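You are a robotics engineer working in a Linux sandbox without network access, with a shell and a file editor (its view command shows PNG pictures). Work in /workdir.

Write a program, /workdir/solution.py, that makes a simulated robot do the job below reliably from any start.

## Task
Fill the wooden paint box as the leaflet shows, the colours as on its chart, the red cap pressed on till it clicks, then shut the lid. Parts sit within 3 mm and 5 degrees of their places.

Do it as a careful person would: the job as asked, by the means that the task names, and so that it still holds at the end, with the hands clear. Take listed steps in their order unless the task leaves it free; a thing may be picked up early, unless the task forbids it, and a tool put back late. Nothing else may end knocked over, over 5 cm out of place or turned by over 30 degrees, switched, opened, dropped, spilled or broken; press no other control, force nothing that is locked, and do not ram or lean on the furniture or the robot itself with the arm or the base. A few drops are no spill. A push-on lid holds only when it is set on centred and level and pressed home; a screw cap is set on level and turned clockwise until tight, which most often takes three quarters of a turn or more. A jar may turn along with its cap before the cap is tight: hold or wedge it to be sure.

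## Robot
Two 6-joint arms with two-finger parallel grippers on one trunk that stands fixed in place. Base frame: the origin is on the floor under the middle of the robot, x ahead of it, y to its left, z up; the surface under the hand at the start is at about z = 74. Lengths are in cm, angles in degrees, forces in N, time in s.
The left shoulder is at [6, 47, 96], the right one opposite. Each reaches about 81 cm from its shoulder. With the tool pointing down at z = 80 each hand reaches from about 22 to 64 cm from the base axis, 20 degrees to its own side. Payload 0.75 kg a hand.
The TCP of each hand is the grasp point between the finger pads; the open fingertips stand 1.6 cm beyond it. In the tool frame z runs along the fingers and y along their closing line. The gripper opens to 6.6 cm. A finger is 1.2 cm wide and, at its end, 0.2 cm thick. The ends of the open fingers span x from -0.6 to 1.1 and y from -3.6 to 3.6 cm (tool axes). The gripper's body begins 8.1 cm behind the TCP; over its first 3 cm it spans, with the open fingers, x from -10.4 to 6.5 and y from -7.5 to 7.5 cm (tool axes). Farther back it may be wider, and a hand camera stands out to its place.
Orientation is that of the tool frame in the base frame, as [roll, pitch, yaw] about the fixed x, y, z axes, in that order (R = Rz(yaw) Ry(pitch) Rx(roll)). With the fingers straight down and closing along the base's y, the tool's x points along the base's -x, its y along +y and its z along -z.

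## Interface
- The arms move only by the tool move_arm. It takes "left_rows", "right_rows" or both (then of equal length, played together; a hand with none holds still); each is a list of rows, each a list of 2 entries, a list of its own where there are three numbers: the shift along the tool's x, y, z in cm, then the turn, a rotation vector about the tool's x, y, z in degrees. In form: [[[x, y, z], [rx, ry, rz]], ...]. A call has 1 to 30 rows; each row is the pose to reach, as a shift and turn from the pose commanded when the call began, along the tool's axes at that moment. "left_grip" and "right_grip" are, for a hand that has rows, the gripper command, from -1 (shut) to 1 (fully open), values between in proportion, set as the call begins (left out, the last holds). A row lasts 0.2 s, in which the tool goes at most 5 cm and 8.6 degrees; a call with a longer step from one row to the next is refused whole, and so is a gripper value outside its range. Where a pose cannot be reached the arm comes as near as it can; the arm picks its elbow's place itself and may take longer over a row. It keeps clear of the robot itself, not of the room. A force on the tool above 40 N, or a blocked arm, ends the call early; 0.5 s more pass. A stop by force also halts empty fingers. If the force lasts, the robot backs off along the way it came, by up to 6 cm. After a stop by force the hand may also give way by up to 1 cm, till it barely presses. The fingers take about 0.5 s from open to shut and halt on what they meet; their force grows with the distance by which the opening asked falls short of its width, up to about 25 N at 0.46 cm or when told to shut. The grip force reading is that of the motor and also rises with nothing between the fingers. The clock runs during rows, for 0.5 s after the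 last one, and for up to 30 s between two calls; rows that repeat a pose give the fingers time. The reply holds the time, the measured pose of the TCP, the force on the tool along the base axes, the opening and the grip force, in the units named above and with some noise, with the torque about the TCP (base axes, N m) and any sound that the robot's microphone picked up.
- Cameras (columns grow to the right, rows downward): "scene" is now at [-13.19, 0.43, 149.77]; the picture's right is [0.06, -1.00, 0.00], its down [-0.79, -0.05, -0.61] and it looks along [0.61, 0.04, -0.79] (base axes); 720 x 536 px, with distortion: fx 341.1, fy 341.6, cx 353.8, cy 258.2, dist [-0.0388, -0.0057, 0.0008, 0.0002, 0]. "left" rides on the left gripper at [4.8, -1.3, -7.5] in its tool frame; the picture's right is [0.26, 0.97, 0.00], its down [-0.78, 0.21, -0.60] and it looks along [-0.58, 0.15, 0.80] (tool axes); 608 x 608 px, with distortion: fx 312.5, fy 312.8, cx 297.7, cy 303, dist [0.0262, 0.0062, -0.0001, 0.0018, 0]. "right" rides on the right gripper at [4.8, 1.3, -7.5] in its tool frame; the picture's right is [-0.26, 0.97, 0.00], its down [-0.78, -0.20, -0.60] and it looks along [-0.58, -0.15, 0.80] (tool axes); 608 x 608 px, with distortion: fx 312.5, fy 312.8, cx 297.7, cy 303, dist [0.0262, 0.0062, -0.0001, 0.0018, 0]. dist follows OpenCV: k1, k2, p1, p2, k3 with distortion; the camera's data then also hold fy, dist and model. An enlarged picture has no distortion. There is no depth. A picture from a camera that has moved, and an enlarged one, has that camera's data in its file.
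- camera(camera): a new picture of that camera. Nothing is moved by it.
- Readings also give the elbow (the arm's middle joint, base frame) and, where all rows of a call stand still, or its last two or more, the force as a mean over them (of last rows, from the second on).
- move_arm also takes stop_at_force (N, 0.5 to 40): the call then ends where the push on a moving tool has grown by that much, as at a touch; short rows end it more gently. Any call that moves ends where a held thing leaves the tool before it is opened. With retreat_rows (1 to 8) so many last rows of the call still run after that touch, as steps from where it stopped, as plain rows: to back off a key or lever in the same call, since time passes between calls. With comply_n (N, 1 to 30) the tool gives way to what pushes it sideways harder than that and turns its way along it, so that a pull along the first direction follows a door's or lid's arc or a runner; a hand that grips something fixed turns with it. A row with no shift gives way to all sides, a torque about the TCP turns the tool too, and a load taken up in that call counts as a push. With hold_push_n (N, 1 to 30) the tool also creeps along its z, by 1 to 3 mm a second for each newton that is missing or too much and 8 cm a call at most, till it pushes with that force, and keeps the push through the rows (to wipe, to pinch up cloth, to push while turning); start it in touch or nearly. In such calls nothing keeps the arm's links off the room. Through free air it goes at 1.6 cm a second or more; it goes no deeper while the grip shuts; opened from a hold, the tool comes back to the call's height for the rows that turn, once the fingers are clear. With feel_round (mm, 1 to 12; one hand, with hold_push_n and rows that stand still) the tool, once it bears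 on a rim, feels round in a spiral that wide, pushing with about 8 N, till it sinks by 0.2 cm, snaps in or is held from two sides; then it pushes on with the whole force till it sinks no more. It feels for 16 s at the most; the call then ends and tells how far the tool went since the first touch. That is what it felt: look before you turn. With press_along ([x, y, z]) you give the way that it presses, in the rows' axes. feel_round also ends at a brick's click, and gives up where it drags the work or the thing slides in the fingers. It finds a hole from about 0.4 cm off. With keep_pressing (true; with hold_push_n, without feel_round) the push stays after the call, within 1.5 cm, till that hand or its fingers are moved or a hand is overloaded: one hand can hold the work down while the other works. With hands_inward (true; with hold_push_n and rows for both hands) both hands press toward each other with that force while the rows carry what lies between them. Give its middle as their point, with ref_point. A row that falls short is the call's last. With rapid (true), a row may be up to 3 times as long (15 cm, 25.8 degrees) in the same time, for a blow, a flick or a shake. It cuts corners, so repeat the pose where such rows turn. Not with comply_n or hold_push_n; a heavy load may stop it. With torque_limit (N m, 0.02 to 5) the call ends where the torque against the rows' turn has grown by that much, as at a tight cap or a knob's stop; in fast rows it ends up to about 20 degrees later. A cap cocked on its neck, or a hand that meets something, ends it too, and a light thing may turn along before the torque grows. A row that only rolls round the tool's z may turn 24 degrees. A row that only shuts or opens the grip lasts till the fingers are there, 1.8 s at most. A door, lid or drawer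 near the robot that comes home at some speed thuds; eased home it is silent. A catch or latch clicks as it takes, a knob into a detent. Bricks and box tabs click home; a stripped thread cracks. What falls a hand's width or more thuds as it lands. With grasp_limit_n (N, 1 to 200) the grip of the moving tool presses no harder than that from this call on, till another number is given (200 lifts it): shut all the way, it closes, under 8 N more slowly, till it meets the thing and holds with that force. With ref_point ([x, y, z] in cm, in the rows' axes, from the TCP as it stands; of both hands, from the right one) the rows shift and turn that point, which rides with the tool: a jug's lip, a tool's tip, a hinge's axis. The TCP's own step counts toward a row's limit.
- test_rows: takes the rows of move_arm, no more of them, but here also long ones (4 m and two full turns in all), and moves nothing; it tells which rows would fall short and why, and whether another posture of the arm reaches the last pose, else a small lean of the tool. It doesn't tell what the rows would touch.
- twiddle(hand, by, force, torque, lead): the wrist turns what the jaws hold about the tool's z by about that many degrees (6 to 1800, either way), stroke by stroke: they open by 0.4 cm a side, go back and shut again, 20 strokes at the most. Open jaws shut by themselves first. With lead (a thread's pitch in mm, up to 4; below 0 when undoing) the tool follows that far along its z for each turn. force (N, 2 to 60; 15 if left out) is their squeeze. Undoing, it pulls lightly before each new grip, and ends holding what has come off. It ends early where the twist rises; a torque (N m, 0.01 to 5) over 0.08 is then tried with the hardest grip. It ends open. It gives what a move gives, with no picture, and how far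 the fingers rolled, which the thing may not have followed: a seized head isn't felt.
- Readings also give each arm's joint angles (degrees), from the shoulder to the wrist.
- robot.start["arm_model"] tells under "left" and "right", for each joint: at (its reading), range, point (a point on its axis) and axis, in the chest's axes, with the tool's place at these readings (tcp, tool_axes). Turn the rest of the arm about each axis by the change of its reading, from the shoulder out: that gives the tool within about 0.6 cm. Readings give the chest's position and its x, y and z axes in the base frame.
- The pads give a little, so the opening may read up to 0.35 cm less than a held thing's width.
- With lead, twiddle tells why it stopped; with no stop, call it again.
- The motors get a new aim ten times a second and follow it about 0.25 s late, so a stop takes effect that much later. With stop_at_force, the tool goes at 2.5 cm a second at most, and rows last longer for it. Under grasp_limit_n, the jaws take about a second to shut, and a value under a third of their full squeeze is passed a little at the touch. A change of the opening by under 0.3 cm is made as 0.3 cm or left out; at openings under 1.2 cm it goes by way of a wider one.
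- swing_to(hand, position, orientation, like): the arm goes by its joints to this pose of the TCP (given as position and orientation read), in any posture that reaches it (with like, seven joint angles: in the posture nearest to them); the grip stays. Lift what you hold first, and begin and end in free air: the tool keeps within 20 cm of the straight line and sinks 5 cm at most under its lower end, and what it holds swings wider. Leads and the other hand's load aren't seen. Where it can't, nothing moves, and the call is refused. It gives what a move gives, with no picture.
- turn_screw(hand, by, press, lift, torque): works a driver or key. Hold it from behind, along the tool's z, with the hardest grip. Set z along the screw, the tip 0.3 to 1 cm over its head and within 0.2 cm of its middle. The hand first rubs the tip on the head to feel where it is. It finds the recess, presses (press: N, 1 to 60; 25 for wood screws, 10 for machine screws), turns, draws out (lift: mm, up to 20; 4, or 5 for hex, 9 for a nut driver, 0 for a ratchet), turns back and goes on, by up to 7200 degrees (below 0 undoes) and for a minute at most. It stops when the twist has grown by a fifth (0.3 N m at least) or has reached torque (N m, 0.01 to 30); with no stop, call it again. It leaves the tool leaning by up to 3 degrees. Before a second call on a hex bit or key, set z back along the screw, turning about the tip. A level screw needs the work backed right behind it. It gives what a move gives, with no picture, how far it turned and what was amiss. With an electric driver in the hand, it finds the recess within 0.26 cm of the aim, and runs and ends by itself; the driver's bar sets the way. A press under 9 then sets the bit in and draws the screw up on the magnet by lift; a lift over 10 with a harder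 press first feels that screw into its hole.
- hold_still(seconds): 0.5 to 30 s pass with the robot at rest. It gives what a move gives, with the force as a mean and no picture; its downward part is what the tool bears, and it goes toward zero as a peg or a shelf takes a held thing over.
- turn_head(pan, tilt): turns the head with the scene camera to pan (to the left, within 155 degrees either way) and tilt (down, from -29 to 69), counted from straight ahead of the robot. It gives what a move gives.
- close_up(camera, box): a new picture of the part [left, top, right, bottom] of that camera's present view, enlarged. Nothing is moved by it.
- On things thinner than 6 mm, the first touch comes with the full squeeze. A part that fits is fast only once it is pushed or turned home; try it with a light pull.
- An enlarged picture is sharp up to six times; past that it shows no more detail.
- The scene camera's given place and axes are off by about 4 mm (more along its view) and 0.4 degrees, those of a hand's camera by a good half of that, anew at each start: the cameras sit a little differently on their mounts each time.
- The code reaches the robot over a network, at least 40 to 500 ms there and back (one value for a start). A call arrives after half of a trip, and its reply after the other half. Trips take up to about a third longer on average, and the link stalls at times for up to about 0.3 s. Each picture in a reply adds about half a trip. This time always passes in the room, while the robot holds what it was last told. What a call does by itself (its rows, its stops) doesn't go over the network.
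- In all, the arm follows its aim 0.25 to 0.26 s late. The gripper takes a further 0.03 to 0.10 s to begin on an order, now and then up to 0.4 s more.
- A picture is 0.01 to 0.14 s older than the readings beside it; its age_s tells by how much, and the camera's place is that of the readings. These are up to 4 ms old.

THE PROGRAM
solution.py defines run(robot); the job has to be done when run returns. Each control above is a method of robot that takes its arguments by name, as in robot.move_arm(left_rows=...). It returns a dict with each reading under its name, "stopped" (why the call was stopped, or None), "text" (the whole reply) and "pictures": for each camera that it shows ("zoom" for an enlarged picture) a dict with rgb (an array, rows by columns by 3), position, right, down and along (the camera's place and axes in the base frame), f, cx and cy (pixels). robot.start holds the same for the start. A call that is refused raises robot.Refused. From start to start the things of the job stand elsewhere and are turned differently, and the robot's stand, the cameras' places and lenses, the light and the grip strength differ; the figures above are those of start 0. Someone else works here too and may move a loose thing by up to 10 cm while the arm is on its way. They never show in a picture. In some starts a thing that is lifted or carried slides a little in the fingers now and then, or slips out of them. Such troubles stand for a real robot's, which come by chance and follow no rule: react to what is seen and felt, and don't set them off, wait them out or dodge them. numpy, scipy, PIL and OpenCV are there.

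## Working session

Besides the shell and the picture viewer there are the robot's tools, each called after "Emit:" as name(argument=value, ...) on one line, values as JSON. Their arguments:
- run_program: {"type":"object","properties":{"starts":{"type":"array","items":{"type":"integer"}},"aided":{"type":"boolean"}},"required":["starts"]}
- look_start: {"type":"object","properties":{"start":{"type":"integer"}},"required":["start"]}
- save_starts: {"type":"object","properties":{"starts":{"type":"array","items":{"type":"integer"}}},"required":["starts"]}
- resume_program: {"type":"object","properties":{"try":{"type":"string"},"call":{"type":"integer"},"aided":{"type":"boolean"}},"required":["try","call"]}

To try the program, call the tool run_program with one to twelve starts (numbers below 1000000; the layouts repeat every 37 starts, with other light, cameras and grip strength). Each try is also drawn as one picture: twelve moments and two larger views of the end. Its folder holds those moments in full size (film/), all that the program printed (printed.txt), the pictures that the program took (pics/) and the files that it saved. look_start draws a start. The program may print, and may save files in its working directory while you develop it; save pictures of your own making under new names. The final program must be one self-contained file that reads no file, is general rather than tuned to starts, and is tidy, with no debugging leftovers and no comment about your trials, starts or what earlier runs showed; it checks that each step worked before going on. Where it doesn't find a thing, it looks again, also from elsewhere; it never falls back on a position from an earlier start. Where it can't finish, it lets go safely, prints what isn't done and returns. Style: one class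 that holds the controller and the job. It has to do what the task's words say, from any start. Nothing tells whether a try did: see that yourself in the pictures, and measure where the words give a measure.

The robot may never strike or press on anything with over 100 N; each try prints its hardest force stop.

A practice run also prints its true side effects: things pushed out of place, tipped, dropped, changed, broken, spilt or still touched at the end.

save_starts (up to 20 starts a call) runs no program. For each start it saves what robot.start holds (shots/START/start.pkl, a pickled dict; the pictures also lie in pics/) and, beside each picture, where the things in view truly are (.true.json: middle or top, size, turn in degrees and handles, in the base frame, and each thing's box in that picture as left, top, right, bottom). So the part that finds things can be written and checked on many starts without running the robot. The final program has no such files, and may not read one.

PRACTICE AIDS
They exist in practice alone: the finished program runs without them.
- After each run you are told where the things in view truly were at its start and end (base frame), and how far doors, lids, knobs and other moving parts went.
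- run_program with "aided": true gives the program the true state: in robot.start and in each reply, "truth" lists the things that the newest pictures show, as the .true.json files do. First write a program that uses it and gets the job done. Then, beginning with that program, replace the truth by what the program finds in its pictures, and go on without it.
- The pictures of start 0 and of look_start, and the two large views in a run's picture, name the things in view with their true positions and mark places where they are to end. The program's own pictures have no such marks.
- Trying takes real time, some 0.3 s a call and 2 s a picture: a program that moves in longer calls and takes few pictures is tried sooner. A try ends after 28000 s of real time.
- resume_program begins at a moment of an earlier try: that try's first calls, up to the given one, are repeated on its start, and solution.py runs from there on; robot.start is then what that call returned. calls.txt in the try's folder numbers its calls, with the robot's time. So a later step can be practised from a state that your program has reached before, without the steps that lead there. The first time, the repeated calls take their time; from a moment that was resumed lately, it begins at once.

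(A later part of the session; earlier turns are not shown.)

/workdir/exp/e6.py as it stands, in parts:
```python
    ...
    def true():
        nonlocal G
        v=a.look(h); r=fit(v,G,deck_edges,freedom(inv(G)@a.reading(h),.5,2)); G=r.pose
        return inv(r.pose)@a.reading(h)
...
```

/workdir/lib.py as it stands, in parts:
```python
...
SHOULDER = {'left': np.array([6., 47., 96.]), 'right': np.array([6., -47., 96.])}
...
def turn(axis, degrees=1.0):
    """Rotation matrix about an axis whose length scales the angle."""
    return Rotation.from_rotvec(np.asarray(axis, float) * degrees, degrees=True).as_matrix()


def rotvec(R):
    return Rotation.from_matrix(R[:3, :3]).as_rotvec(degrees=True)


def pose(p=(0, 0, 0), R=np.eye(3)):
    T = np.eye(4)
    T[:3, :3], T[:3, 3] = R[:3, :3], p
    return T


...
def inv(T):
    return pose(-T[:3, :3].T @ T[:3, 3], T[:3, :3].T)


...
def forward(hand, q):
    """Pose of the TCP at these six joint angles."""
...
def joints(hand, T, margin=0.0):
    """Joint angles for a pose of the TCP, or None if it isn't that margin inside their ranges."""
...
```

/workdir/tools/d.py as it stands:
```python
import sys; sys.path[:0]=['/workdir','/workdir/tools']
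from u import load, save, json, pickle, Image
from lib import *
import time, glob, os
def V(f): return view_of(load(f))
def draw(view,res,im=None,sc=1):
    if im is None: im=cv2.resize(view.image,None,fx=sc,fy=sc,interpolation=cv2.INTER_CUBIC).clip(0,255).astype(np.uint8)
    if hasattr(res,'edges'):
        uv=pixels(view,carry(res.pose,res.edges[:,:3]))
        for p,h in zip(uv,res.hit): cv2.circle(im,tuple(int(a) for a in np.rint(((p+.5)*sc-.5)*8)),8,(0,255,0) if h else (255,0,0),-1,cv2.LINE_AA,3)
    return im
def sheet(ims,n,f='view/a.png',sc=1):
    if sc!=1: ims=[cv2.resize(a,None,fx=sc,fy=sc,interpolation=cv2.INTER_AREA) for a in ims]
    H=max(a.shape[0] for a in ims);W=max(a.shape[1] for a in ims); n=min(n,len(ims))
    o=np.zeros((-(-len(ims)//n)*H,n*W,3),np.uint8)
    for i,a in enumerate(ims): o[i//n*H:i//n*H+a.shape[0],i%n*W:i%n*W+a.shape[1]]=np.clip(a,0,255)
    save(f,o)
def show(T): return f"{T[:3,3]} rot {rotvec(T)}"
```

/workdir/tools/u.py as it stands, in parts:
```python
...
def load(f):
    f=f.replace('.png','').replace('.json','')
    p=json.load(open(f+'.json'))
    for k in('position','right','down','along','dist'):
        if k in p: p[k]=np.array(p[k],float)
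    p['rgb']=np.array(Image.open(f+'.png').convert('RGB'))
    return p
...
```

View /workdir/start0/pics/000_scene.png

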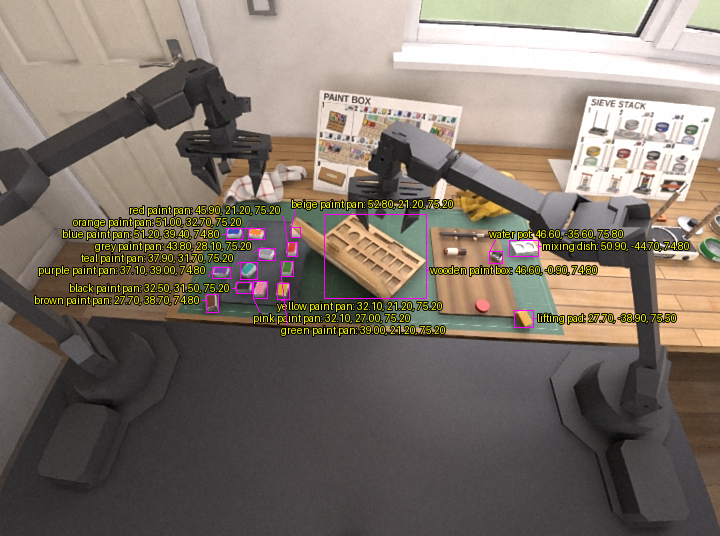

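```bash
cd /workdir && cat tools/u.py tools/tile.py; ls shots/0 shots/0/pics; python3 -c "
import json
t=json.load(open('shots/0/pics/000_scene.true.json'))
print(json.dumps(t)[:3000])
"
```

```text
import json, numpy as np, cv2, pickle
from PIL import Image
from scipy.spatial.transform import Rotation as Rot
np.set_printoptions(precision=2,suppress=True,linewidth=200)
def load(f):
    f=f.replace('.png','').replace('.json','')
    p=json.load(open(f+'.json'))
    for k in('position','right','down','along','dist'):
        if k in p: p[k]=np.array(p[k],float)
    p['rgb']=np.array(Image.open(f+'.png').convert('RGB'))
    return p
def proj(p,X):
    X=np.atleast_2d(X)-p['position']
    x=X@p['right']/(X@p['along']); y=X@p['down']/(X@p['along'])
    if 'dist' in p:
        k1,k2,p1,p2,k3=p['dist']; r2=x*x+y*y; g=1+k1*r2+k2*r2*r2
        x,y=x*g+2*p1*x*y+p2*(r2+2*x*x), y*g+p1*(r2+2*y*y)+2*p2*x*y
    return np.c_[p['cx']+p['f']*x,p['cy']+p.get('fy',p['f'])*y]
def rv(v): return Rot.from_rotvec(v,degrees=True).as_matrix()
def Rz(a): return rv([0,0,a])
def rect(p,c,R,xr,yr,s):
    xs=np.arange(xr[0],xr[1],1/s); ys=np.arange(yr[1],yr[0],-1/s)
    X,Y=np.meshgrid(xs,ys); P=np.c_[X.ravel(),Y.ravel(),0*X.ravel()]@R.T+c
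    uv=proj(p,P).astype(np.float32)
    return cv2.remap(p['rgb'],uv[:,0].reshape(X.shape),uv[:,1].reshape(X.shape),cv2.INTER_CUBIC)
def save(f,a): Image.fromarray(np.clip(a,0,255).astype(np.uint8)).save(f)
import sys, numpy as np, cv2, os
from PIL import Image
out=sys.argv[1]; ncol=int(sys.argv[2]); sc=float(sys.argv[3]); fs=sys.argv[4:]
ims=[]
for f in fs:
    a=np.array(Image.open(f).convert('RGB'))
    if sc!=1: a=cv2.resize(a,None,fx=sc,fy=sc,interpolation=cv2.INTER_AREA if sc<1 else cv2.INTER_CUBIC)
    cv2.putText(a,os.path.basename(f)[:-4],(3,14),0,0.45,(255,255,0),1)
    ims.append(a)
H=max(a.shape[0] for a in ims);W=max(a.shape[1] for a in ims)
n=-(-len(ims)//ncol)
o=np.zeros((n*H,ncol*W,3),np.uint8)
for i,a in enumerate(ims): o[i//ncol*H:i//ncol*H+a.shape[0],i%ncol*W:i%ncol*W+a.shape[1]]=a
Image.fromarray(o).save(out)
shots/0:
pics
start.pkl

shots/0/pics:
000_left.json
000_left.png
000_left.true.json
000_right.json
000_right.png
000_right.true.json
000_scene.json
000_scene.png
000_scene.true.json
{"time_s": 0.0, "things": [{"name": "wooden paint box", "centre": [46.6, -0.9, 74.8], "size": [27.0, 15.0, 1.7], "yaw": 51.0, "tilt": 0, "foot_top_z": [74.0, 75.7], "box": [324, 214, 426, 298]}, {"name": "yellow paint pan", "centre": [32.1, 21.2, 75.2], "size": [2.4, 3.8, 1.7], "yaw": -92.0, "tilt": 0, "foot_top_z": [74.4, 76.1], "box": [277, 283, 289, 299]}, {"name": "orange paint pan", "centre": [51.0, 32.7, 75.2], "size": [2.4, 3.8, 1.7], "yaw": 168.0, "tilt": 0, "foot_top_z": [74.4, 76.1], "box": [248, 228, 264, 239]}, {"name": "red paint pan", "centre": [45.9, 21.2, 75.2], "size": [2.4, 3.8, 1.7], "yaw": -88.0, "tilt": 0, "foot_top_z": [74.4, 76.1], "box": [287, 242, 297, 256]}, {"name": "pink paint pan", "centre": [32.1, 27.0, 75.2], "size": [2.4, 3.8, 1.7], "yaw":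 -93.0, "tilt": 0, "foot_top_z": [74.4, 76.1], "box": [253, 281, 267, 298]}, {"name": "purple paint pan", "centre": [37.1, 39.0, 74.8], "size": [2.4, 3.8, 1.7], "yaw": 2.0, "tilt": 0, "foot_top_z": [74.0, 75.7], "box": [212, 267, 230, 278]}, {"name": "blue paint pan", "centre": [51.2, 39.4, 74.8], "size": [2.4, 3.8, 1.7], "yaw": 0.0, "tilt": 0, "foot_top_z": [74.0, 75.7], "box": [226, 228, 242, 239]}, {"name": "teal paint pan", "centre": [37.9, 31.7, 75.2], "size": [2.4, 3.8, 1.7], "yaw": 64.0, "tilt": 0, "foot_top_z": [74.4, 76.1], "box": [240, 262, 257, 279]}, {"name": "green paint pan", "centre": [39.0, 21.2, 75.2], "size": [2.4, 3.8, 1.7], "yaw": -90.0, "tilt": 0, "foot_top_z": [74.4, 76.1], "box": [281, 261, 293, 276]}, {"name": "beige paint pan", "centre": [52.8, 21.2, 75.2], "size": [2.4, 3.8, 1.7], "yaw": -86.0, "tilt": 0, "foot_top_z": [74.4, 76.1], "box": [291, 227, 300, 237]}, {"name": "brown paint pan", "centre": [27.7, 38.7, 74.8], "size": [2.4, 3.8, 1.7], "yaw": -70.0, "tilt": 0, "foot_top_z": [74.0, 75.7], "box": [206, 294, 218, 312]}, {"name": "grey paint pan", "centre": [43.8, 28.1, 75.2], "size": [2.4, 3.8, 1.7], "yaw": -12.0, "tilt": 0, "foot_top_z": [74.4, 76.1], "box": [258, 248, 275, 260]}, {"name": "black paint pan", "centre": [32.5, 31.5, 75.2], "size": [2.4, 3.8, 1.7], "yaw": 4.0, "tilt": 0, "foot_top_z": [74.4, 76.1], "box": [236, 282, 252, 293]}, {"name": "mixing dish", "centre": [50.9, -44.7, 74.8], "size": [6.6, 3.8, 1.7], "yaw": -78.0, "tilt": 0, "foot_top_z": [74.0, 75.7], "box": [509, 240, 538, 256]}, {"name": "lifting pad", "centre": [27.7, -38.9, 75.5], "size": [2.6, 3.8, 1.9], "yaw": -62.0, "tilt": 21, "foot_top_z": [73.9, 77.0], "box": [514, 310, 533, 327]}, {"name": "water pot", "centre": [46.6, -35.6, 75.8], "size": [3.2, 3.2, 2.0],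 "yaw": -25.0, "tilt": 0, "foot_top_z": [74.8, 76.8], "box": [489, 251, 502, 263]}]}
```

```bash
cd /workdir && ls -la /tmp/cal.pkl && cp /tmp/cal.pkl exp/cal.pkl && cat > /tmp/c1.py <<'EOF'
import sys; sys.path.insert(0,'/workdir/tools')
from d import *
from scipy.optimize import least_squares
D=pickle.load(open('/tmp/cal.pkl','rb'))
for s,(B,rows) in D.items():
    print(s,show(B),len(rows))
    for r in rows[:2]: print([type(x) for x in r], r[3], r[5])
def fk(h,q,off,tool):
    return forward(h,q+off)@tool
for s,(B,rows) in D.items():
  for h in('left','right'):
    R=[r for r in rows if r[0]==h and r[3]>0.5]
    qs=[]
    for r in R:
        q=np.array(r[5]['_joint angles']); 
        q=joints(h,r[1],-10)
        qs.append(q)
    def res(p,prior=True):
        off=p[:6]; tool=pose(p[6:9],turn(p[9:12])); base=pose(p[12:15],turn(p[15:18]))
        o=[]
        for r,q in zip(R,qs):
            T=pose(SHOULDER[h])@base@pose(-SHOULDER[h])@forward(h,q+off)@tool
            # compare at the camera
            E=inv(T)@r[2]
            o+= list(E[:3,3]/0.1)+list(rotvec(E)/0.3)
        if prior: o+=list(p/np.r_[[4]*6,[.5]*3,[3]*3,[.5]*3,[.5]*3])
        return np.array(o)
    f=least_squares(res,np.zeros(18),loss='soft_l1')
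    e=res(f.x,False).reshape(-1,6)*[.1,.1,.1,.3,.3,.3]
    e0=res(0*f.x,False).reshape(-1,6)*[.1,.1,.1,.3,.3,.3]
    print(s,h,len(R),'off',f.x[:6],'tool',f.x[6:12],'base',f.x[12:]); print('    rms0',np.sqrt((e0**2).mean(0)),'rms',np.sqrt((e**2).mean(0)))
EOF
python3 /tmp/c1.py
```

```text
-rw-r--r-- 1 agent agent 74413 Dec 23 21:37 /tmp/cal.pkl
2 [42.6 -1.  75.4] rot [  -0.   -0. -114.] 30
[<class 'str'>, <class 'numpy.ndarray'>, <class 'numpy.ndarray'>, <class 'numpy.float64'>, <class 'numpy.ndarray'>, <class 'dict'>, <class 'numpy.ndarray'>] 0.9652317880794702 {'_contact_force': [-9.1, 8.4, -2.5], '_torque': [0.12, 0.02, 0.07], '_joint angles': [45.4, 41.6, 0.0, 42.7, 12.0, 88.5, -162.2]}
[<class 'str'>, <class 'numpy.ndarray'>, <class 'numpy.ndarray'>, <class 'numpy.float64'>, <class 'numpy.ndarray'>, <class 'dict'>, <class 'numpy.ndarray'>] 0.9066115702479339 {'_contact_force': [10.4, -9.0, 1.7], '_torque': [0.03, 0.09, -0.06], '_joint angles': [40.5, 18.5, 0.0, 81.2, 5.2, 61.7, -149.8]}
19 [38.  -6.8 75.4] rot [  -0.   -0. -108.] 30
[<class 'str'>, <class 'numpy.ndarray'>, <class 'numpy.ndarray'>, <class 'numpy.float64'>, <class 'numpy.ndarray'>, <class 'dict'>, <class 'numpy.ndarray'>] 0.9661157024793389 {'_contact_force': [-4.8, 3.5, -0.2], '_torque': [0.16, 0.05, 0.08], '_joint angles': [45.5, 41.7, 0.0, 42.5, 11.7, 88.6, -162.3]}
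[<class 'str'>, <class 'numpy.ndarray'>, <class 'numpy.ndarray'>, <class 'numpy.float64'>, <class 'numpy.ndarray'>, <class 'dict'>, <class 'numpy.ndarray'>] 0.6308492201039861 {'_contact_force': [8.0, -10.9, 1.8], '_torque': [0.07, 0.1, -0.1], '_joint angles': [52.9, 22.0, 0.0, 74.2, 7.9, 67.4, -145.6]}
24 [49.6 -1.5 75.4] rot [  0.   0. -86.] 30
[<class 'str'>, <class 'numpy.ndarray'>, <class 'numpy.ndarray'>, <class 'numpy.float64'>, <class 'numpy.ndarray'>, <class 'dict'>, <class 'numpy.ndarray'>] 0.9975206611570248 {'_contact_force': [-9.1, 6.8, -2.9], '_torque': [-0.06, -0.1, 0.13], '_joint angles': [40.0, 17.3, 0.0, 81.9, 5.2, 61.9, -149.2]}
[<class 'str'>, <class 'numpy.ndarray'>, <class 'numpy.ndarray'>, <class 'numpy.float64'>, <class 'numpy.ndarray'>, <class 'dict'>, <class 'numpy.ndarray'>] 0.9809917355371901 {'_contact_force': [10.0, -3.0, -0.2], '_torque': [0.01, -0.15, -0.11], '_joint angles': [20.2, 13.1, 0.0, 85.6, 18.1, 76.4, -144.0]}
2 left 22 off [ 1.97 -0.21 -0.12 -4.75 -1.76 -1.74] tool [-0.12 -0.06 -0.3   0.23 -0.18  0.94] base [-0.21 -0.03 -0.49  0.6  -0.03 -0.03]
    rms0 [0.46 0.47 0.53 3.31 3.71 5.77] rms [0.04 0.07 0.05 0.1  0.08 0.05]
2 right 8 off [-0.85 -0.07  0.19  1.15  0.52 -5.35] tool [ 0.18  0.16 -0.09 -0.04  0.01 -2.25] base [-0.21  0.22 -0.17 -0.16 -0.18 -0.01]
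    rms0 [0.35 0.23 0.19 0.7  0.81 6.5 ] rms [0.03 0.02 0.01 0.06 0.07 0.02]
19 left 14 off [-1.45 -0.7  -0.14  4.03 -3.97  1.96] tool [-0.18  0.04 -0.4  -0.09  0.14 -1.05] base [-1.62  0.31 -0.78 -0.07  0.47  0.02]
    rms0 [1.04 0.87 0.61 4.27 4.48 4.92] rms [0.8  0.95 0.42 0.24 0.5  0.14]
19 right 8 off [ 0.29  0.38 -0.16 -1.96  0.32  2.04] tool [-0.04 -0.21 -0.31  0.28 -0.31  1.09] base [-0.3   0.46 -0.31 -0.23 -0.41  0.  ]
    rms0 [0.17 0.23 0.18 1.81 1.64 2.18] rms [0.03 0.02 0.02 0.04 0.09 0.04]
24 left 22 off [ 0.28 -0.05 -0.51  0.39  0.14  1.56] tool [ 0.22 -0.14 -0.01 -0.07 -0.08 -0.85] base [ 0.17  0.33 -0.66 -0.    0.04 -0.  ]
    rms0 [0.27 0.13 0.35 0.36 0.5  2.22] rms [0.04 0.04 0.07 0.08 0.07 0.05]
24 right 8 off [-0.14  0.27 -0.05 -0.87 -1.28 -0.2 ] tool [-0.1  -0.02 -0.1   0.07 -0.19 -0.11] base [-0.85  0.36 -0.27 -0.06 -0.22 -0.  ]
    rms0 [0.38 0.57 0.29 0.92 1.15 0.72] rms [0.04 0.04 0.03 0.06 0.09 0.04]
```

```bash
cd /workdir && ls runs/011_start18/pics | head -60; ls runs/014_start24/pics | head; ls runs/008_start24/pics; cat exp/e5.py
```

```text
000_left.json
000_left.png
000_right.json
000_right.png
000_scene.json
000_scene.png
003_zoom.json
003_zoom.png
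007_right.json
007_right.png
008_zoom.json
008_zoom.png
013_right.json
013_right.png
014_zoom.json
014_zoom.png
018_right.json
018_right.png
019_zoom.json
019_zoom.png
024_right.json
024_right.png
025_zoom.json
025_zoom.png
030_right.json
030_right.png
031_zoom.json
031_zoom.png
035_right.json
035_right.png
036_zoom.json
036_zoom.png
042_left.json
042_left.png
043_zoom.json
043_zoom.png
000_left.json
000_left.png
000_right.json
000_right.png
000_scene.json
000_scene.png
006_left.json
006_left.png
009_left.json
009_left.png
000_left.json
000_left.png
000_right.json
000_right.png
000_scene.json
000_scene.png
002_scene.json
002_scene.png
007_scene.json
007_scene.png
009_left.json
009_left.png
011_left.json
011_left.png
013_left.json
013_left.png
018_scene.json
018_scene.png
020_scene.json
020_scene.png
022_scene.json
022_scene.png
024_scene.json
024_scene.png
025_left.json
025_left.png
028_scene.json
028_scene.png
def lean(az,t): return Rz(az+180)@DOWN@rv([0,-t,0])
def run(robot):
    b=B(robot); b.scene=robot.start['pictures']['scene']
    b.swing('right',[25,-50,100],DOWN)
    b.swing('left',[25,50,100],DOWN)
    T={}
    def upd(r):
        for t in r.get('truth',[]): T[t['name']]=t
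    upd(robot.start)
    for n,c in (('travel brush',[53.6,-24,75.8]),('gum vial',[47.2,-20,75.7]),('water pot cap',[28.1,-29.3,75.3])): T[n]={'centre':c}
    robot.close_up(camera='scene',box=[440,155,490,200])
    for n in ['water pot cap','water pot','mixing dish','lifting pad','gum vial','travel brush']:
        c=np.array(T[n]['centre'])
        R=lean(-150 if n not in('gum vial','travel brush') else -175,25)
        b.swing('right',c+[0,0,12],R)
        b.move('right',c+[-1,0,4.5],R)
        r=robot.camera(camera='right'); p=r['pictures']['right']; upd(r)
        b.zoom(c,{'travel brush':230,'gum vial':140,'mixing dish':140}.get(n,90),'right',p)
        b.move('right',c+[0,0,12],R)
    b.swing('right',[25,-50,100],DOWN)
    c=np.array(T['yellow paint pan']['centre']);R=lean(T['yellow paint pan']['yaw']-90,30)
    b.swing('left',c+[0,0,12],R)
    b.move('left',c+[-2,0,3.5],R)
    p=robot.camera(camera='left')['pictures']['left']
    b.zoom(c,80,'left',p)
    print({k:(t.get('size'),t.get('foot_top_z'),t.get('tilt'),t.get('yaw'),t.get('handles')) for k,t in T.items() if 'pan' not in k})
```

```bash
cd /workdir && P=runs/011_start18/pics; python3 tools/tile.py view/a.png 4 0.66 $P/008_zoom.png $P/014_zoom.png $P/019_zoom.png $P/025_zoom.png $P/031_zoom.png $P/036_zoom.png $P/043_zoom.png $P/042_left.png
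```

```text
(no output)
```

View /workdir/view/a.png

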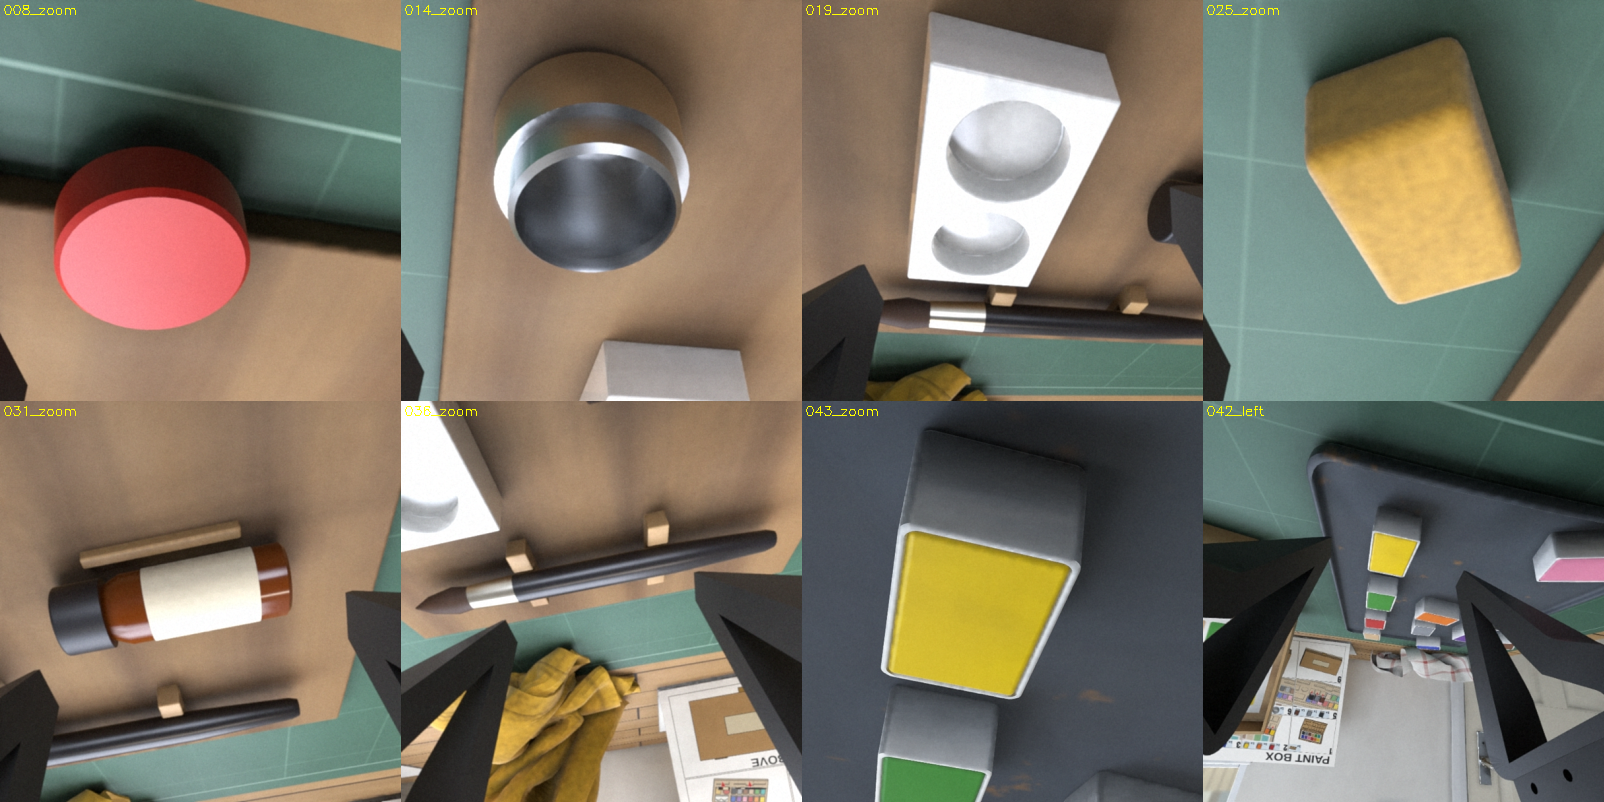

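```bash
cd /workdir && cat exp/e6.py; ls runs/012_start2 runs/013_start2; head -c 1500 runs/013_start2/calls.txt
```

```text
def run(robot):
    a=Arm(robot); h='left'
    t=a.truth('box'); B=flat(*t['centre'][:2],75.4,t['yaw'])
    a.swing('right',pose([25,-50,100],leaning(180,0)))
    T=B@pose([-3,0,4.5],leaning(-90,30))
    a.swing(h,flat(-3,0,10)@T); a.move(h,T)
    q0=joints(h,T); print(q0,a.state['left_joint angles'],joints(h,a.reading(h)),show(inv(forward(h,np.delete(a.state['left_joint angles'],2)))@a.reading(h)))
    G=B
    def true():
        nonlocal G
        v=a.look(h); r=fit(v,G,deck_edges,freedom(inv(G)@a.reading(h),.5,2)); G=r.pose
        return inv(r.pose)@a.reading(h)
    log=[]
    sg=np.array([1,-1,1,1,1,1])
    for i,d in enumerate(np.r_[np.linspace(0,1.2,5),np.linspace(1.0,-1.2,12),np.linspace(-1.0,1.2,12)]):
        a.move(h,forward(h,q0+d*sg))
        q=joints(h,a.reading(h))
        tr=true() if i%4==0 else None
        log.append(('ramp',d,q0+d*sg,q,a.reading(h),tr,a.state['left_contact_force']))
    rng=np.random.default_rng(1)
    for amps in ([1,1,.8,.8,.65,.65,.5,.5,.4,.4,.3,.3,.2,.2],):
      for rep in (1,2):
        for i in range(6):
            U=flat(*rng.uniform(-.3,.3,3))@T; qa=joints(h,U)
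            ps=[forward(h,qa+sg*am*(-1)**k) for k,am in enumerate(amps) for _ in range(rep)]+[U]
            a.play(h,ps)
            log.append(('dith%d'%rep,0,qa,joints(h,a.reading(h)),a.reading(h),true() if i<4 else None,a.state['left_contact_force']))
    pickle.dump((B,log),open('log6.pkl','wb'))
runs/012_start2:
calls.txt
film
film.png
pics
printed.txt
solution.py

runs/013_start2:
calls.txt
film
film.png
log6.pkl
pics
printed.txt
solution.py
1 2.2 s swing_to
2 4.1 s swing_to
3 5.8 s move_arm
4 7.1 s move_arm
5 7.6 s camera
6 9.1 s move_arm
7 10.3 s move_arm
8 11.5 s move_arm
9 12.7 s move_arm
10 13.1 s camera
11 14.6 s move_arm
12 15.7 s move_arm
13 16.9 s move_arm
14 18.2 s move_arm
15 18.7 s camera
16 20.4 s move_arm
17 21.6 s move_arm
18 22.7 s move_arm
19 23.9 s move_arm
20 24.3 s camera
21 25.8 s move_arm
22 27.0 s move_arm
23 28.2 s move_arm
24 29.4 s move_arm
25 29.9 s camera
26 31.5 s move_arm
27 32.8 s move_arm
28 33.9 s move_arm
29 35.1 s move_arm
30 35.5 s camera
31 37.1 s move_arm
32 38.2 s move_arm
33 39.3 s move_arm
34 40.5 s move_arm
35 41.0 s camera
36 42.6 s move_arm
37 43.9 s move_arm
38 45.1 s move_arm
39 46.3 s move_arm
40 46.7 s camera
41 51.1 s move_arm
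42 51.5 s camera
43 55.8 s move_arm
44 56.4 s camera
45 60.7 s move_arm
46 61.1 s camera
47 65.5 s move_arm
48 65.9 s camera
49 70.2 s move_arm
50 74.2 s move_arm
51 81.0 s move_arm
52 81.5 s camera
53 88.7 s move_arm
54 89.1 s camera
55 96.2 s move_arm
56 96.7 s camera
57 103.8 s move_arm
58 104.3 s camera
59 111.4 s move_arm
60 118.2 s move_arm
```

```bash
cd /workdir && cat > /tmp/f1.py <<'EOF'
import sys; sys.path.insert(0,'/workdir/tools')
from d import *
B,log=pickle.load(open('runs/013_start2/log6.pkl','rb'))
q0=log[0][2]
for l in log[:29]: print('%5.2f'%l[1], l[3]-q0, ' lag',l[2]-l[3])
EOF
python3 /tmp/f1.py
```

```text
 0.00 [ 0.24  0.21  1.1   0.44  0.45 -0.62]  lag [-0.24 -0.21 -1.1  -0.44 -0.45  0.62]
 0.30 [ 0.23  0.24  1.07  0.52  0.4  -0.25]  lag [ 0.07 -0.54 -0.77 -0.22 -0.1   0.55]
 0.60 [0.24 0.23 1.17 0.44 0.35 0.64]  lag [ 0.36 -0.83 -0.57  0.16  0.25 -0.04]
 0.90 [0.58 0.24 1.2  1.12 0.94 0.91]  lag [ 0.32 -1.14 -0.3  -0.22 -0.04 -0.01]
 1.20 [0.95 0.26 1.55 1.13 1.08 0.97]  lag [ 0.25 -1.46 -0.35  0.07  0.12  0.23]
 1.00 [0.98 0.23 1.63 1.09 1.04 1.04]  lag [ 0.02 -1.23 -0.63 -0.09 -0.04 -0.04]
 0.80 [0.95 0.25 1.44 1.44 1.17 0.5 ]  lag [-0.15 -1.05 -0.64 -0.64 -0.37  0.3 ]
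 0.60 [0.83 0.23 1.4  0.91 0.99 0.37]  lag [-0.23 -0.83 -0.8  -0.31 -0.39  0.23]
 0.40 [0.68 0.25 1.33 0.94 0.55 0.38]  lag [-0.28 -0.65 -0.93 -0.54 -0.15  0.02]
 0.20 [0.51 0.34 0.97 0.14 0.2  0.57]  lag [-0.31 -0.54 -0.77  0.06  0.   -0.37]
 0.00 [ 0.19  0.57  0.81  0.62  0.25 -0.18]  lag [-0.19 -0.57 -0.81 -0.62 -0.25  0.18]
-0.20 [ 0.07  0.76  0.64  0.41  0.19 -0.11]  lag [-0.27 -0.56 -0.84 -0.61 -0.39 -0.09]
-0.40 [-0.14  1.03  0.51 -0.27 -0.5  -0.29]  lag [-0.26 -0.63 -0.91 -0.13  0.1  -0.11]
-0.60 [-0.33  1.41  0.23 -0.35 -0.59 -0.36]  lag [-0.27 -0.81 -0.83 -0.25 -0.01 -0.24]
-0.80 [-0.59  1.56 -0.14 -0.32 -0.47 -0.84]  lag [-0.21 -0.76 -0.66 -0.48 -0.33  0.04]
-1.00 [-0.96  1.6  -0.19 -0.24 -0.99 -1.49]  lag [-0.04 -0.6  -0.81 -0.76 -0.01  0.49]
-1.20 [-0.97  1.94 -0.59 -0.38 -0.84 -1.49]  lag [-0.23 -0.74 -0.61 -0.82 -0.36  0.29]
-1.00 [-1.04  1.95 -0.63 -0.26 -0.87 -1.74]  lag [ 0.04 -0.95 -0.37 -0.74 -0.13  0.74]
-0.80 [-1.02  1.95 -0.55 -0.78 -0.95 -1.17]  lag [ 0.22 -1.15 -0.25 -0.02  0.15  0.37]
-0.60 [-0.94  1.94  0.03 -0.71 -0.99 -0.76]  lag [ 0.34 -1.34 -0.63  0.11  0.39  0.16]
-0.40 [-0.67  1.9   0.06 -0.38 -0.86 -0.73]  lag [ 0.27 -1.5  -0.46 -0.02  0.46  0.33]
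-0.20 [-0.52  1.91  0.09 -0.05 -0.32 -0.44]  lag [ 0.32 -1.71 -0.29 -0.15  0.12  0.24]
 0.00 [-0.16  1.86  0.29 -0.38 -0.14  0.1 ]  lag [ 0.16 -1.86 -0.29  0.38  0.14 -0.1 ]
 0.20 [-0.2   1.78  0.65  0.35 -0.21 -0.03]  lag [ 0.4  -1.98 -0.45 -0.15  0.41  0.23]
 0.40 [ 0.09  1.51  0.92  0.22 -0.11  0.5 ]  lag [ 0.31 -1.91 -0.52  0.18  0.51 -0.1 ]
 0.60 [0.35 1.44 0.96 0.33 0.82 0.54]  lag [ 0.25 -2.04 -0.36  0.27 -0.22  0.06]
 0.80 [0.52 1.2  1.2  0.47 0.58 0.93]  lag [ 0.28 -2.   -0.4   0.33  0.22 -0.13]
 1.00 [0.79 1.2  1.17 0.54 0.9  1.27]  lag [ 0.21 -2.2  -0.17  0.46  0.1  -0.27]
 1.20 [0.82 1.06 1.2  1.42 1.4  1.17]  lag [ 0.38 -2.26  0.   -0.22 -0.2   0.03]
```

```bash
cd /workdir && cat runs/014_start2/pics/006_left.json; echo; cat > /tmp/f2.py <<'EOF'
import sys; sys.path.insert(0,'/workdir/tools')
from d import *
D=pickle.load(open('/tmp/cal.pkl','rb'))
for s,(B,rows) in D.items():
  for h in ('left','right'):
    R=[r for r in rows if r[0]==h]
    qc=np.array([joints(h,r[4],-10) for r in R]); qa=np.array([joints(h,r[1],-10) for r in R])
    sg=np.sign(np.diff(qc,axis=0)); ok=np.abs(np.diff(qc,axis=0))>2; lag=(qc-qa)[1:]; qa=qa[1:]
    print(s,h)
    for j in range(6):
        q2=np.radians(qa[:,1]); q23=np.radians(qa[:,1]+qa[:,2])
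        tau={1:(np.sin(q2+.2)*30.6+np.sin(q23)*20)/50,2:np.sin(q23),4:np.sin(q23+np.radians(qa[:,4]))}.get(j)
        F=np.c_[np.ones(len(sg)),sg[:,j]] if tau is None else np.c_[np.ones(len(sg)),tau,sg[:,j],sg[:,j]*tau] if j==1 and h=='left' else np.c_[np.ones(len(sg)),tau,sg[:,j]]
        m=ok[:,j]; c=np.linalg.lstsq(F[m],lag[m,j],rcond=None)[0]
        print('   j',j+1,c,'rms %.2f'%(lag[m,j]-F[m]@c).std(), '' if tau is None else np.array([tau.min(),tau.max()]))
EOF
python3 /tmp/f2.py
```

```text
{"position": [48.14, 4.31, 105.31], "right": [-0.2197, -0.9453, 0.241], "down": [-0.7439, 0.3223, 0.5856], "along": [-0.6312, -0.0506, -0.774], "f": 312.5, "cx": 297.7, "cy": 303.0, "fy": 312.8, "dist": [0.0262, 0.0062, -0.0001, 0.0018, 0], "model": "radial", "age_s": 0.115}
2 left
   j 1 [-0.01  0.15] rms 0.11 
   j 2 [-0.27 -1.09  0.08  0.67] rms 0.09 [0.36 0.92]
   j 3 [ 1.96 -2.62  0.34] rms 0.16 [0.93 1.  ]
   j 4 [0.02 0.21] rms 0.17 
   j 5 [0.04 0.16 0.1 ] rms 0.15 [-0.29  0.38]
   j 6 [0.15 0.15] rms 0.16 
2 right
   j 1 [-0.03  0.15] rms 0.05 
   j 2 [ 0.18 -1.68  0.69] rms 0.14 [0.42 0.85]
   j 3 [-16.24  16.17   0.78] rms 0.13 [0.94 1.  ]
   j 4 [-0.05  0.13] rms 0.10 
   j 5 [-0.02 -0.3   0.16] rms 0.23 [-0.12  0.46]
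   j 6 [0.17 0.17] rms 0.13 
19 left
   j 1 [-0.02  0.1 ] rms 0.14 
   j 2 [-0.01 -1.39  0.26  0.57] rms 0.13 [0.36 0.94]
   j 3 [-2.42  1.88  0.44] rms 0.25 [0.94 1.  ]
   j 4 [0.14 0.17] rms 0.15 
   j 5 [-0.03  0.31  0.16] rms 0.20 [-0.3   0.38]
   j 6 [0.1 0.1] rms 0.16 
19 right
   j 1 [-0.02  0.14] rms 0.09 
   j 2 [ 0.26 -1.74  0.72] rms 0.07 [0.42 0.79]
   j 3 [-3.46  2.84  0.53] rms 0.07 [0.95 1.  ]
   j 4 [-0.12  0.09] rms 0.12 
   j 5 [ 0.12 -0.23  0.06] rms 0.13 [-0.11  0.29]
   j 6 [0.21 0.21] rms 0.10 
24 left
   j 1 [-0.04  0.13] rms 0.11 
   j 2 [ 0.18 -1.75  0.44  0.24] rms 0.14 [0.36 0.92]
   j 3 [-1.01  0.47  0.4 ] rms 0.24 [0.93 1.  ]
   j 4 [0.11 0.13] rms 0.20 
   j 5 [ 0.02 -0.39  0.11] rms 0.16 [-0.28  0.4 ]
   j 6 [0.14 0.14] rms 0.16 
24 right
   j 1 [-0.06  0.12] rms 0.15 
   j 2 [-0.   -1.51  0.59] rms 0.08 [0.42 0.86]
   j 3 [-2.22  1.73  0.45] rms 0.25 [0.87 0.99]
   j 4 [0.18 0.21] rms 0.24 
   j 5 [-0.42  1.16  0.19] rms 0.23 [-0.24  0.52]
   j 6 [0.02 0.02] rms 0.10 
```

```bash
cd /workdir && cat runs/011_start18/pics/042_left.json; echo; cat runs/011_start18/pics/043_zoom.json; echo; cat runs/011_start18/pics/003_zoom.json; echo; cat runs/011_start18/pics/000_scene.json; echo; cat exp/base.py; python3 - <<'EOF'
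import json,numpy as np,itertools
# spacing of pans and ranges
rows=[]
for s in range(37):
    t=json.load(open(f'/workdir/shots/{s}/pics/000_scene.true.json'))['things']
    P=[x for x in t if 'pan' in x['name']]
    b=t[0]
    d=min(np.hypot(a['centre'][0]-c['centre'][0],a['centre'][1]-c['centre'][1]) for a,c in itertools.combinations(P,2))
    xs=[p['centre'][0] for p in P]; ys=[p['centre'][1] for p in P]
    o=[x for x in t if 'pan' not in x['name']][1:]
    print(s,b['centre'][:2],b['yaw'],len(P),'mind %.1f'%d,'x',min(xs),max(xs),'y',min(ys),max(ys),'tilt',[p['tilt'] for p in t if p['tilt']>2],[tuple(x['centre'][:2]) for x in o])
EOF
```

```text
{"position": [22.21, 25.18, 82.79], "right": [-0.1931, 0.9732, -0.1253], "down": [0.3805, 0.192, 0.9047], "along": [0.9044, 0.1271, -0.4074], "f": 312.5, "cx": 297.7, "cy": 303.0, "fy": 312.8, "dist": [0.0262, 0.0062, -0.0001, 0.0018, 0], "model": "radial", "age_s": 0.028}
{"position": [22.21, 25.19, 82.76], "right": [-0.1918, 0.9735, -0.1249], "down": [0.3806, 0.1911, 0.9048], "along": [0.9047, 0.126, -0.4071], "f": 1189.8, "cx": 303.2, "cy": 587.2, "age_s": 0.041}
{"position": [-12.76, 1.34, 150.54], "right": [0.166, -0.9861, 0.0], "down": [-0.7208, -0.1214, -0.6824], "along": [0.6729, 0.1133, -0.731], "f": 4500.2, "cx": -961.7, "cy": 1228.8, "age_s": 0.028}
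{"position": [-12.76, 1.34, 150.54], "right": [0.166, -0.9861, 0.0], "down": [-0.7208, -0.1213, -0.6824], "along": [0.673, 0.1133, -0.731], "f": 380.9, "cx": 353.8, "cy": 258.2, "fy": 381.4, "dist": [-0.0388, -0.0057, 0.0008, 0.0002, 0], "model": "radial", "age_s": 0.056}
import numpy as np, time, pickle
from scipy.spatial.transform import Rotation as Rot
from PIL import Image
np.set_printoptions(precision=2,suppress=True,linewidth=200)
def rpy(R): return Rot.from_matrix(R).as_euler('xyz',degrees=True)
def mat(e): return Rot.from_euler('xyz',e,degrees=True).as_matrix()
def rv(v): return Rot.from_rotvec(v,degrees=True).as_matrix()
def tov(R): return Rot.from_matrix(R).as_rotvec(degrees=True)
def proj(p,X):
    X=np.atleast_2d(X)-p['position']
    x=X@p['right']/(X@p['along']); y=X@p['down']/(X@p['along'])
    if 'dist' in p:
        k1,k2,p1,p2,k3=p['dist']; r2=x*x+y*y; g=1+k1*r2+k2*r2*r2
        x,y=x*g+2*p1*x*y+p2*(r2+2*x*x), y*g+p1*(r2+2*y*y)+2*p2*x*y
    return np.c_[p['cx']+p['f']*x,p['cy']+p.get('fy',p['f'])*y]
class B:
    def __init__(s,robot):
        s.r=robot; s.last=robot.start; s.cmd={}
        for h in('left','right'): s.cmd[h]=s.pose(h)
    def pose(s,h): return np.array(s.last[h+'_position']),mat(s.last[h+'_orientation'])
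    def swing(s,h,p,R,**k):
        s.last=s.r.swing_to(hand=h,position=list(map(float,p)),orientation=list(map(float,rpy(R))),**k); s.cmd[h]=(np.array(p,float),R); return s.last
    def move(s,h,p,R=None,step=3,turn=7,hold=0,grip=None,**k):
        p0,R0=s.cmd[h]; R=R0 if R is None else R
        d=R0.T@(np.array(p,float)-p0); w=tov(R0.T@R)
        n=int(max(1,np.ceil(np.linalg.norm(d)/step),np.ceil(np.linalg.norm(w)/turn)))
        rows=[[(d*i/n).tolist(),(w*i/n).tolist()] for i in range(1,n+1)]; rows+=[rows[-1]]*hold
        a={h+'_rows':rows}
        if grip is not None: a[h+'_grip']=grip
        s.last=s.r.move_arm(**a,**k); s.cmd[h]=(np.array(p,float),R); return s.last
    def rep(s,h,tag=''):
        p,R=s.pose(h); c,C=s.cmd[h]
        print(tag,h,'t',s.last['clock'],'pos',p,'err',p-c,'rot',tov(R@C.T),'F',s.last[h+'_contact_force'],'w',s.last[h+'_width'],s.last[h+'_finger_force'],'q',s.last[h+'_joint angles'],s.last['stopped'])
    def zoom(s,X,half,cam='scene',p=None):
        p=p or s.scene
        u,v=proj(p,X)[0]
        H,W=p['rgb'].shape[:2]; hv=half*(0.75 if cam=='scene' else 1)
        u=np.clip(u,half,W-half); v=np.clip(v,hv,H-hv)
        return s.r.close_up(camera=cam,box=[int(u-half),int(v-hv),int(u+half),int(v+hv)])['pictures']['zoom']
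DOWN=mat([180,0,180])
def Rz(a): return rv([0,0,a])
0 [46.6, -0.9] 51.0 12 mind 4.5 x 27.7 52.8 y 21.2 39.4 tilt [21] [(50.9, -44.7), (27.7, -38.9), (46.6, -35.6)]
1 [48.2, -6.7] -151.0 12 mind 5.1 x 36.7 63.5 y 14.5 34.2 tilt [17] [(44.4, -32.9), (48.5, -44.9), (34.4, -39.1)]
2 [42.6, -1.0] -114.0 12 mind 5.1 x 37.2 57.9 y 21.2 39.4 tilt [16, 22] [(31.7, -39.5), (36.6, -27.7), (49.6, -40.0)]
3 [49.5, 9.4] -18.0 11 mind 5.8 x 34.6 62.9 y 31.2 49.5 tilt [90] [(38.9, -19.4), (51.4, -25.5), (46.9, -18.0), (60.0, -19.1)]
4 [41.9, -1.2] -143.0 12 mind 4.6 x 32.1 58.8 y 21.2 39.4 tilt [18] [(35.6, -32.3), (48.2, -39.9), (39.4, -24.7)]
5 [53.2, -5.0] 17.0 12 mind 5.1 x 37.2 68.2 y 20.1 39.6 tilt [] [(50.0, -25.0), (38.3, -35.1), (55.4, -32.6)]
6 [42.1, 3.2] -6.0 12 mind 5.8 x 33.5 55.8 y 24.2 44.5 tilt [21] [(32.8, -21.0), (42.6, -20.8), (40.5, -35.1)]
7 [45.6, -1.2] 109.0 12 mind 4.5 x 37.1 61.2 y 21.2 39.4 tilt [] [(39.7, -34.8), (47.5, -43.6), (55.3, -32.5)]
8 [49.2, -0.9] 115.0 12 mind 5.3 x 29.4 54.2 y 21.2 39.5 tilt [] [(40.0, -25.0), (28.7, -28.3), (30.2, -43.9)]
9 [49.5, -14.6] 16.0 12 mind 5.6 x 27.4 56.6 y 9.0 29.5 tilt [] [(42.6, -53.9), (46.2, -43.8), (30.9, -43.7)]
10 [47.5, -2.2] 104.0 12 mind 5.4 x 31.0 59.6 y 21.2 39.3 tilt [8] [(33.9, -41.5), (48.2, -37.9), (37.0, -32.8)]
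11 [51.7, -5.5] 60.0 12 mind 5.1 x 37.1 64.2 y 16.2 34.4 tilt [] [(49.3, -48.1), (45.0, -39.5), (53.5, -39.4)]
12 [57.7, -1.9] 173.0 12 mind 5.7 x 41.9 65.6 y 20.4 39.4 tilt [] [(51.0, -28.0), (57.3, -43.8), (58.3, -36.1)]
13 [57.2, -4.8] -88.0 12 mind 5.1 x 41.8 67.7 y 15.4 34.4 tilt [] [(56.0, -40.5), (38.7, -41.2), (43.9, -33.9)]
14 [50.9, 3.3] 58.0 12 mind 5.3 x 29.1 57.7 y 26.0 43.9 tilt [15] [(38.6, -22.1), (51.8, -35.4), (44.9, -38.0)]
15 [50.1, -6.3] 168.0 12 mind 5.2 x 29.4 50.8 y 14.3 34.0 tilt [25] [(34.7, -49.1), (45.2, -34.1), (30.0, -31.8)]
16 [58.3, -2.2] 6.0 12 mind 5.4 x 39.0 63.1 y 21.2 39.5 tilt [11] [(41.6, -39.5), (49.8, -31.0), (43.9, -23.7)]
17 [47.0, -1.3] -52.0 12 mind 5.8 x 36.5 62.4 y 20.9 39.5 tilt [] [(42.1, -44.9), (48.2, -28.5), (37.9, -23.9)]
18 [40.5, 4.3] -103.0 12 mind 4.9 x 29.4 54.9 y 26.2 44.6 tilt [] [(47.1, -28.2), (47.2, -38.3), (37.8, -31.9)]
19 [38.0, -6.8] -108.0 12 mind 5.6 x 30.3 56.9 y 15.4 34.3 tilt [] [(40.0, -30.0), (33.1, -48.0), (54.2, -48.2)]
20 [55.2, 1.7] -8.0 12 mind 5.3 x 37.2 63.1 y 19.0 39.4 tilt [16] [(48.4, -44.7), (32.4, -31.6), (52.7, -33.6)]
21 [47.2, -1.6] 158.0 12 mind 6.2 x 33.2 60.6 y 20.2 41.2 tilt [] [(34.7, -30.2), (50.7, -37.1), (45.2, -33.2)]
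22 [55.8, -4.9] 107.0 12 mind 5.0 x 35.2 63.4 y 16.2 34.4 tilt [29] [(47.8, -47.7), (32.0, -37.6), (54.6, -41.8)]
23 [49.2, -6.3] -73.0 12 mind 5.7 x 26.1 52.8 y 16.2 34.5 tilt [90, 24] [(43.5, -40.5), (25.7, -30.9), (35.1, -44.9)]
24 [49.6, -1.5] -86.0 12 mind 5.3 x 41.2 63.4 y 19.3 38.8 tilt [11] [(57.7, -39.3), (48.8, -44.7), (44.8, -33.5)]
25 [54.1, -7.7] -166.0 12 mind 5.5 x 36.1 62.9 y 16.2 34.1 tilt [] [(51.6, -30.2), (41.5, -36.3), (57.7, -42.5)]
26 [50.7, 4.5] 147.0 12 mind 5.1 x 36.2 58.1 y 26.2 44.4 tilt [] [(34.5, -37.9), (47.5, -38.0), (52.4, -29.7)]
27 [50.6, -3.8] -6.0 12 mind 5.8 x 38.1 62.9 y 21.2 39.4 tilt [] [(43.6, -25.4), (37.2, -44.5), (66.0, -39.3)]
28 [56.6, 3.3] 170.0 12 mind 4.8 x 37.8 64.3 y 25.4 44.5 tilt [] [(43.6, -19.5), (41.2, -28.2), (56.3, -26.5)]
29 [56.0, 4.3] 116.0 12 mind 5.7 x 41.1 62.8 y 26.2 44.5 tilt [] [(42.2, -28.1), (56.5, -33.6), (40.1, -19.4)]
30 [56.7, 5.9] 0.0 12 mind 5.3 x 37.4 58.2 y 29.2 49.3 tilt [] [(44.2, -17.3), (39.5, -25.8), (32.6, -13.9)]
31 [47.9, 5.2] -169.0 12 mind 3.8 x 32.1 55.6 y 26.2 44.3 tilt [] [(43.5, -21.7), (37.6, -31.2), (32.0, -26.1)]
32 [53.2, -7.1] 178.0 12 mind 5.3 x 42.2 64.2 y 16.2 34.5 tilt [24] [(49.8, -36.0), (55.8, -45.8), (38.8, -29.4)]
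33 [58.3, -1.0] 111.0 12 mind 4.5 x 43.2 65.9 y 20.5 39.3 tilt [18] [(55.0, -25.0), (57.0, -39.9), (60.4, -31.8)]
34 [37.9, -10.7] -91.0 12 mind 5.8 x 28.7 50.3 y 8.9 29.4 tilt [15, 22] [(45.9, -50.7), (43.9, -44.7), (28.1, -50.1)]
35 [45.5, 5.7] 8.0 12 mind 4.6 x 31.3 54.2 y 26.2 44.2 tilt [] [(49.8, -27.6), (36.9, -21.0), (49.8, -37.5)]
36 [44.7, -13.2] -89.0 12 mind 5.8 x 41.1 66.1 y 8.7 29.1 tilt [] [(50.0, -35.0), (44.9, -52.0), (39.5, -39.7)]
```

```bash
cd /workdir && python3 - <<'EOF'
import json,numpy as np,itertools
for s in range(37):
    T={}
    for c in('scene','left','right'):
        for x in json.load(open(f'/workdir/shots/{s}/pics/000_{c}.true.json'))['things']: T[x['name']]=x
    print(s,[(x['name'],x['centre'],x['tilt'],x['foot_top_z']) for x in T.values() if x['tilt']>2], [n for n in T if 'pan' not in n and n not in('wooden paint box','mixing dish','lifting pad','water pot')])
EOF
python3 tools/tile.py view/a.png 2 1 shots/3/pics/000_scene.png shots/23/pics/000_scene.png
```

```text
0 [('lifting pad', [27.7, -38.9, 75.5], 21, [73.9, 77.0])] []
1 [('lifting pad', [48.5, -44.9, 75.5], 17, [73.9, 77.1])] []
2 [('mixing dish', [31.7, -39.5, 75.3], 16, [74.0, 76.6]), ('water pot', [49.6, -40.0, 75.5], 22, [73.7, 77.2])] []
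3 [('travel brush', [60.0, -19.1, 75.8], 90, [75.1, 76.5])] ['travel brush']
4 [('lifting pad', [48.2, -39.9, 75.4], 18, [73.9, 76.9])] []
5 [] []
6 [('water pot', [40.5, -35.1, 75.4], 21, [73.8, 77.1])] []
7 [] []
8 [] []
9 [] []
10 [('mixing dish', [33.9, -41.5, 75.3], 8, [74.0, 76.7])] []
11 [] []
12 [] []
13 [] []
14 [('lifting pad', [51.8, -35.4, 75.4], 15, [73.9, 76.9])] []
15 [('water pot', [30.0, -31.8, 75.5], 25, [73.8, 77.2])] []
16 [('mixing dish', [41.6, -39.5, 75.4], 11, [74.0, 76.9])] []
17 [] []
18 [] []
19 [] []
20 [('lifting pad', [32.4, -31.6, 75.4], 16, [73.9, 77.0])] []
21 [] []
22 [('lifting pad', [32.0, -37.6, 75.4], 29, [73.9, 76.8])] []
23 [('lifting pad', [25.7, -30.9, 75.3], 90, [74.0, 76.6]), ('water pot', [35.1, -44.9, 75.5], 24, [73.7, 77.3])] []
24 [('mixing dish', [57.7, -39.3, 75.5], 11, [74.0, 77.0])] []
25 [] []
26 [] []
27 [] []
28 [] []
29 [] []
30 [] []
31 [] []
32 [('lifting pad', [55.8, -45.8, 75.3], 24, [73.9, 76.7])] []
33 [('lifting pad', [57.0, -39.9, 75.5], 18, [73.9, 77.1])] []
34 [('mixing dish', [45.9, -50.7, 75.3], 15, [74.0, 76.6]), ('water pot', [28.1, -50.1, 75.5], 22, [73.8, 77.1])] []
35 [] []
36 [] []
```

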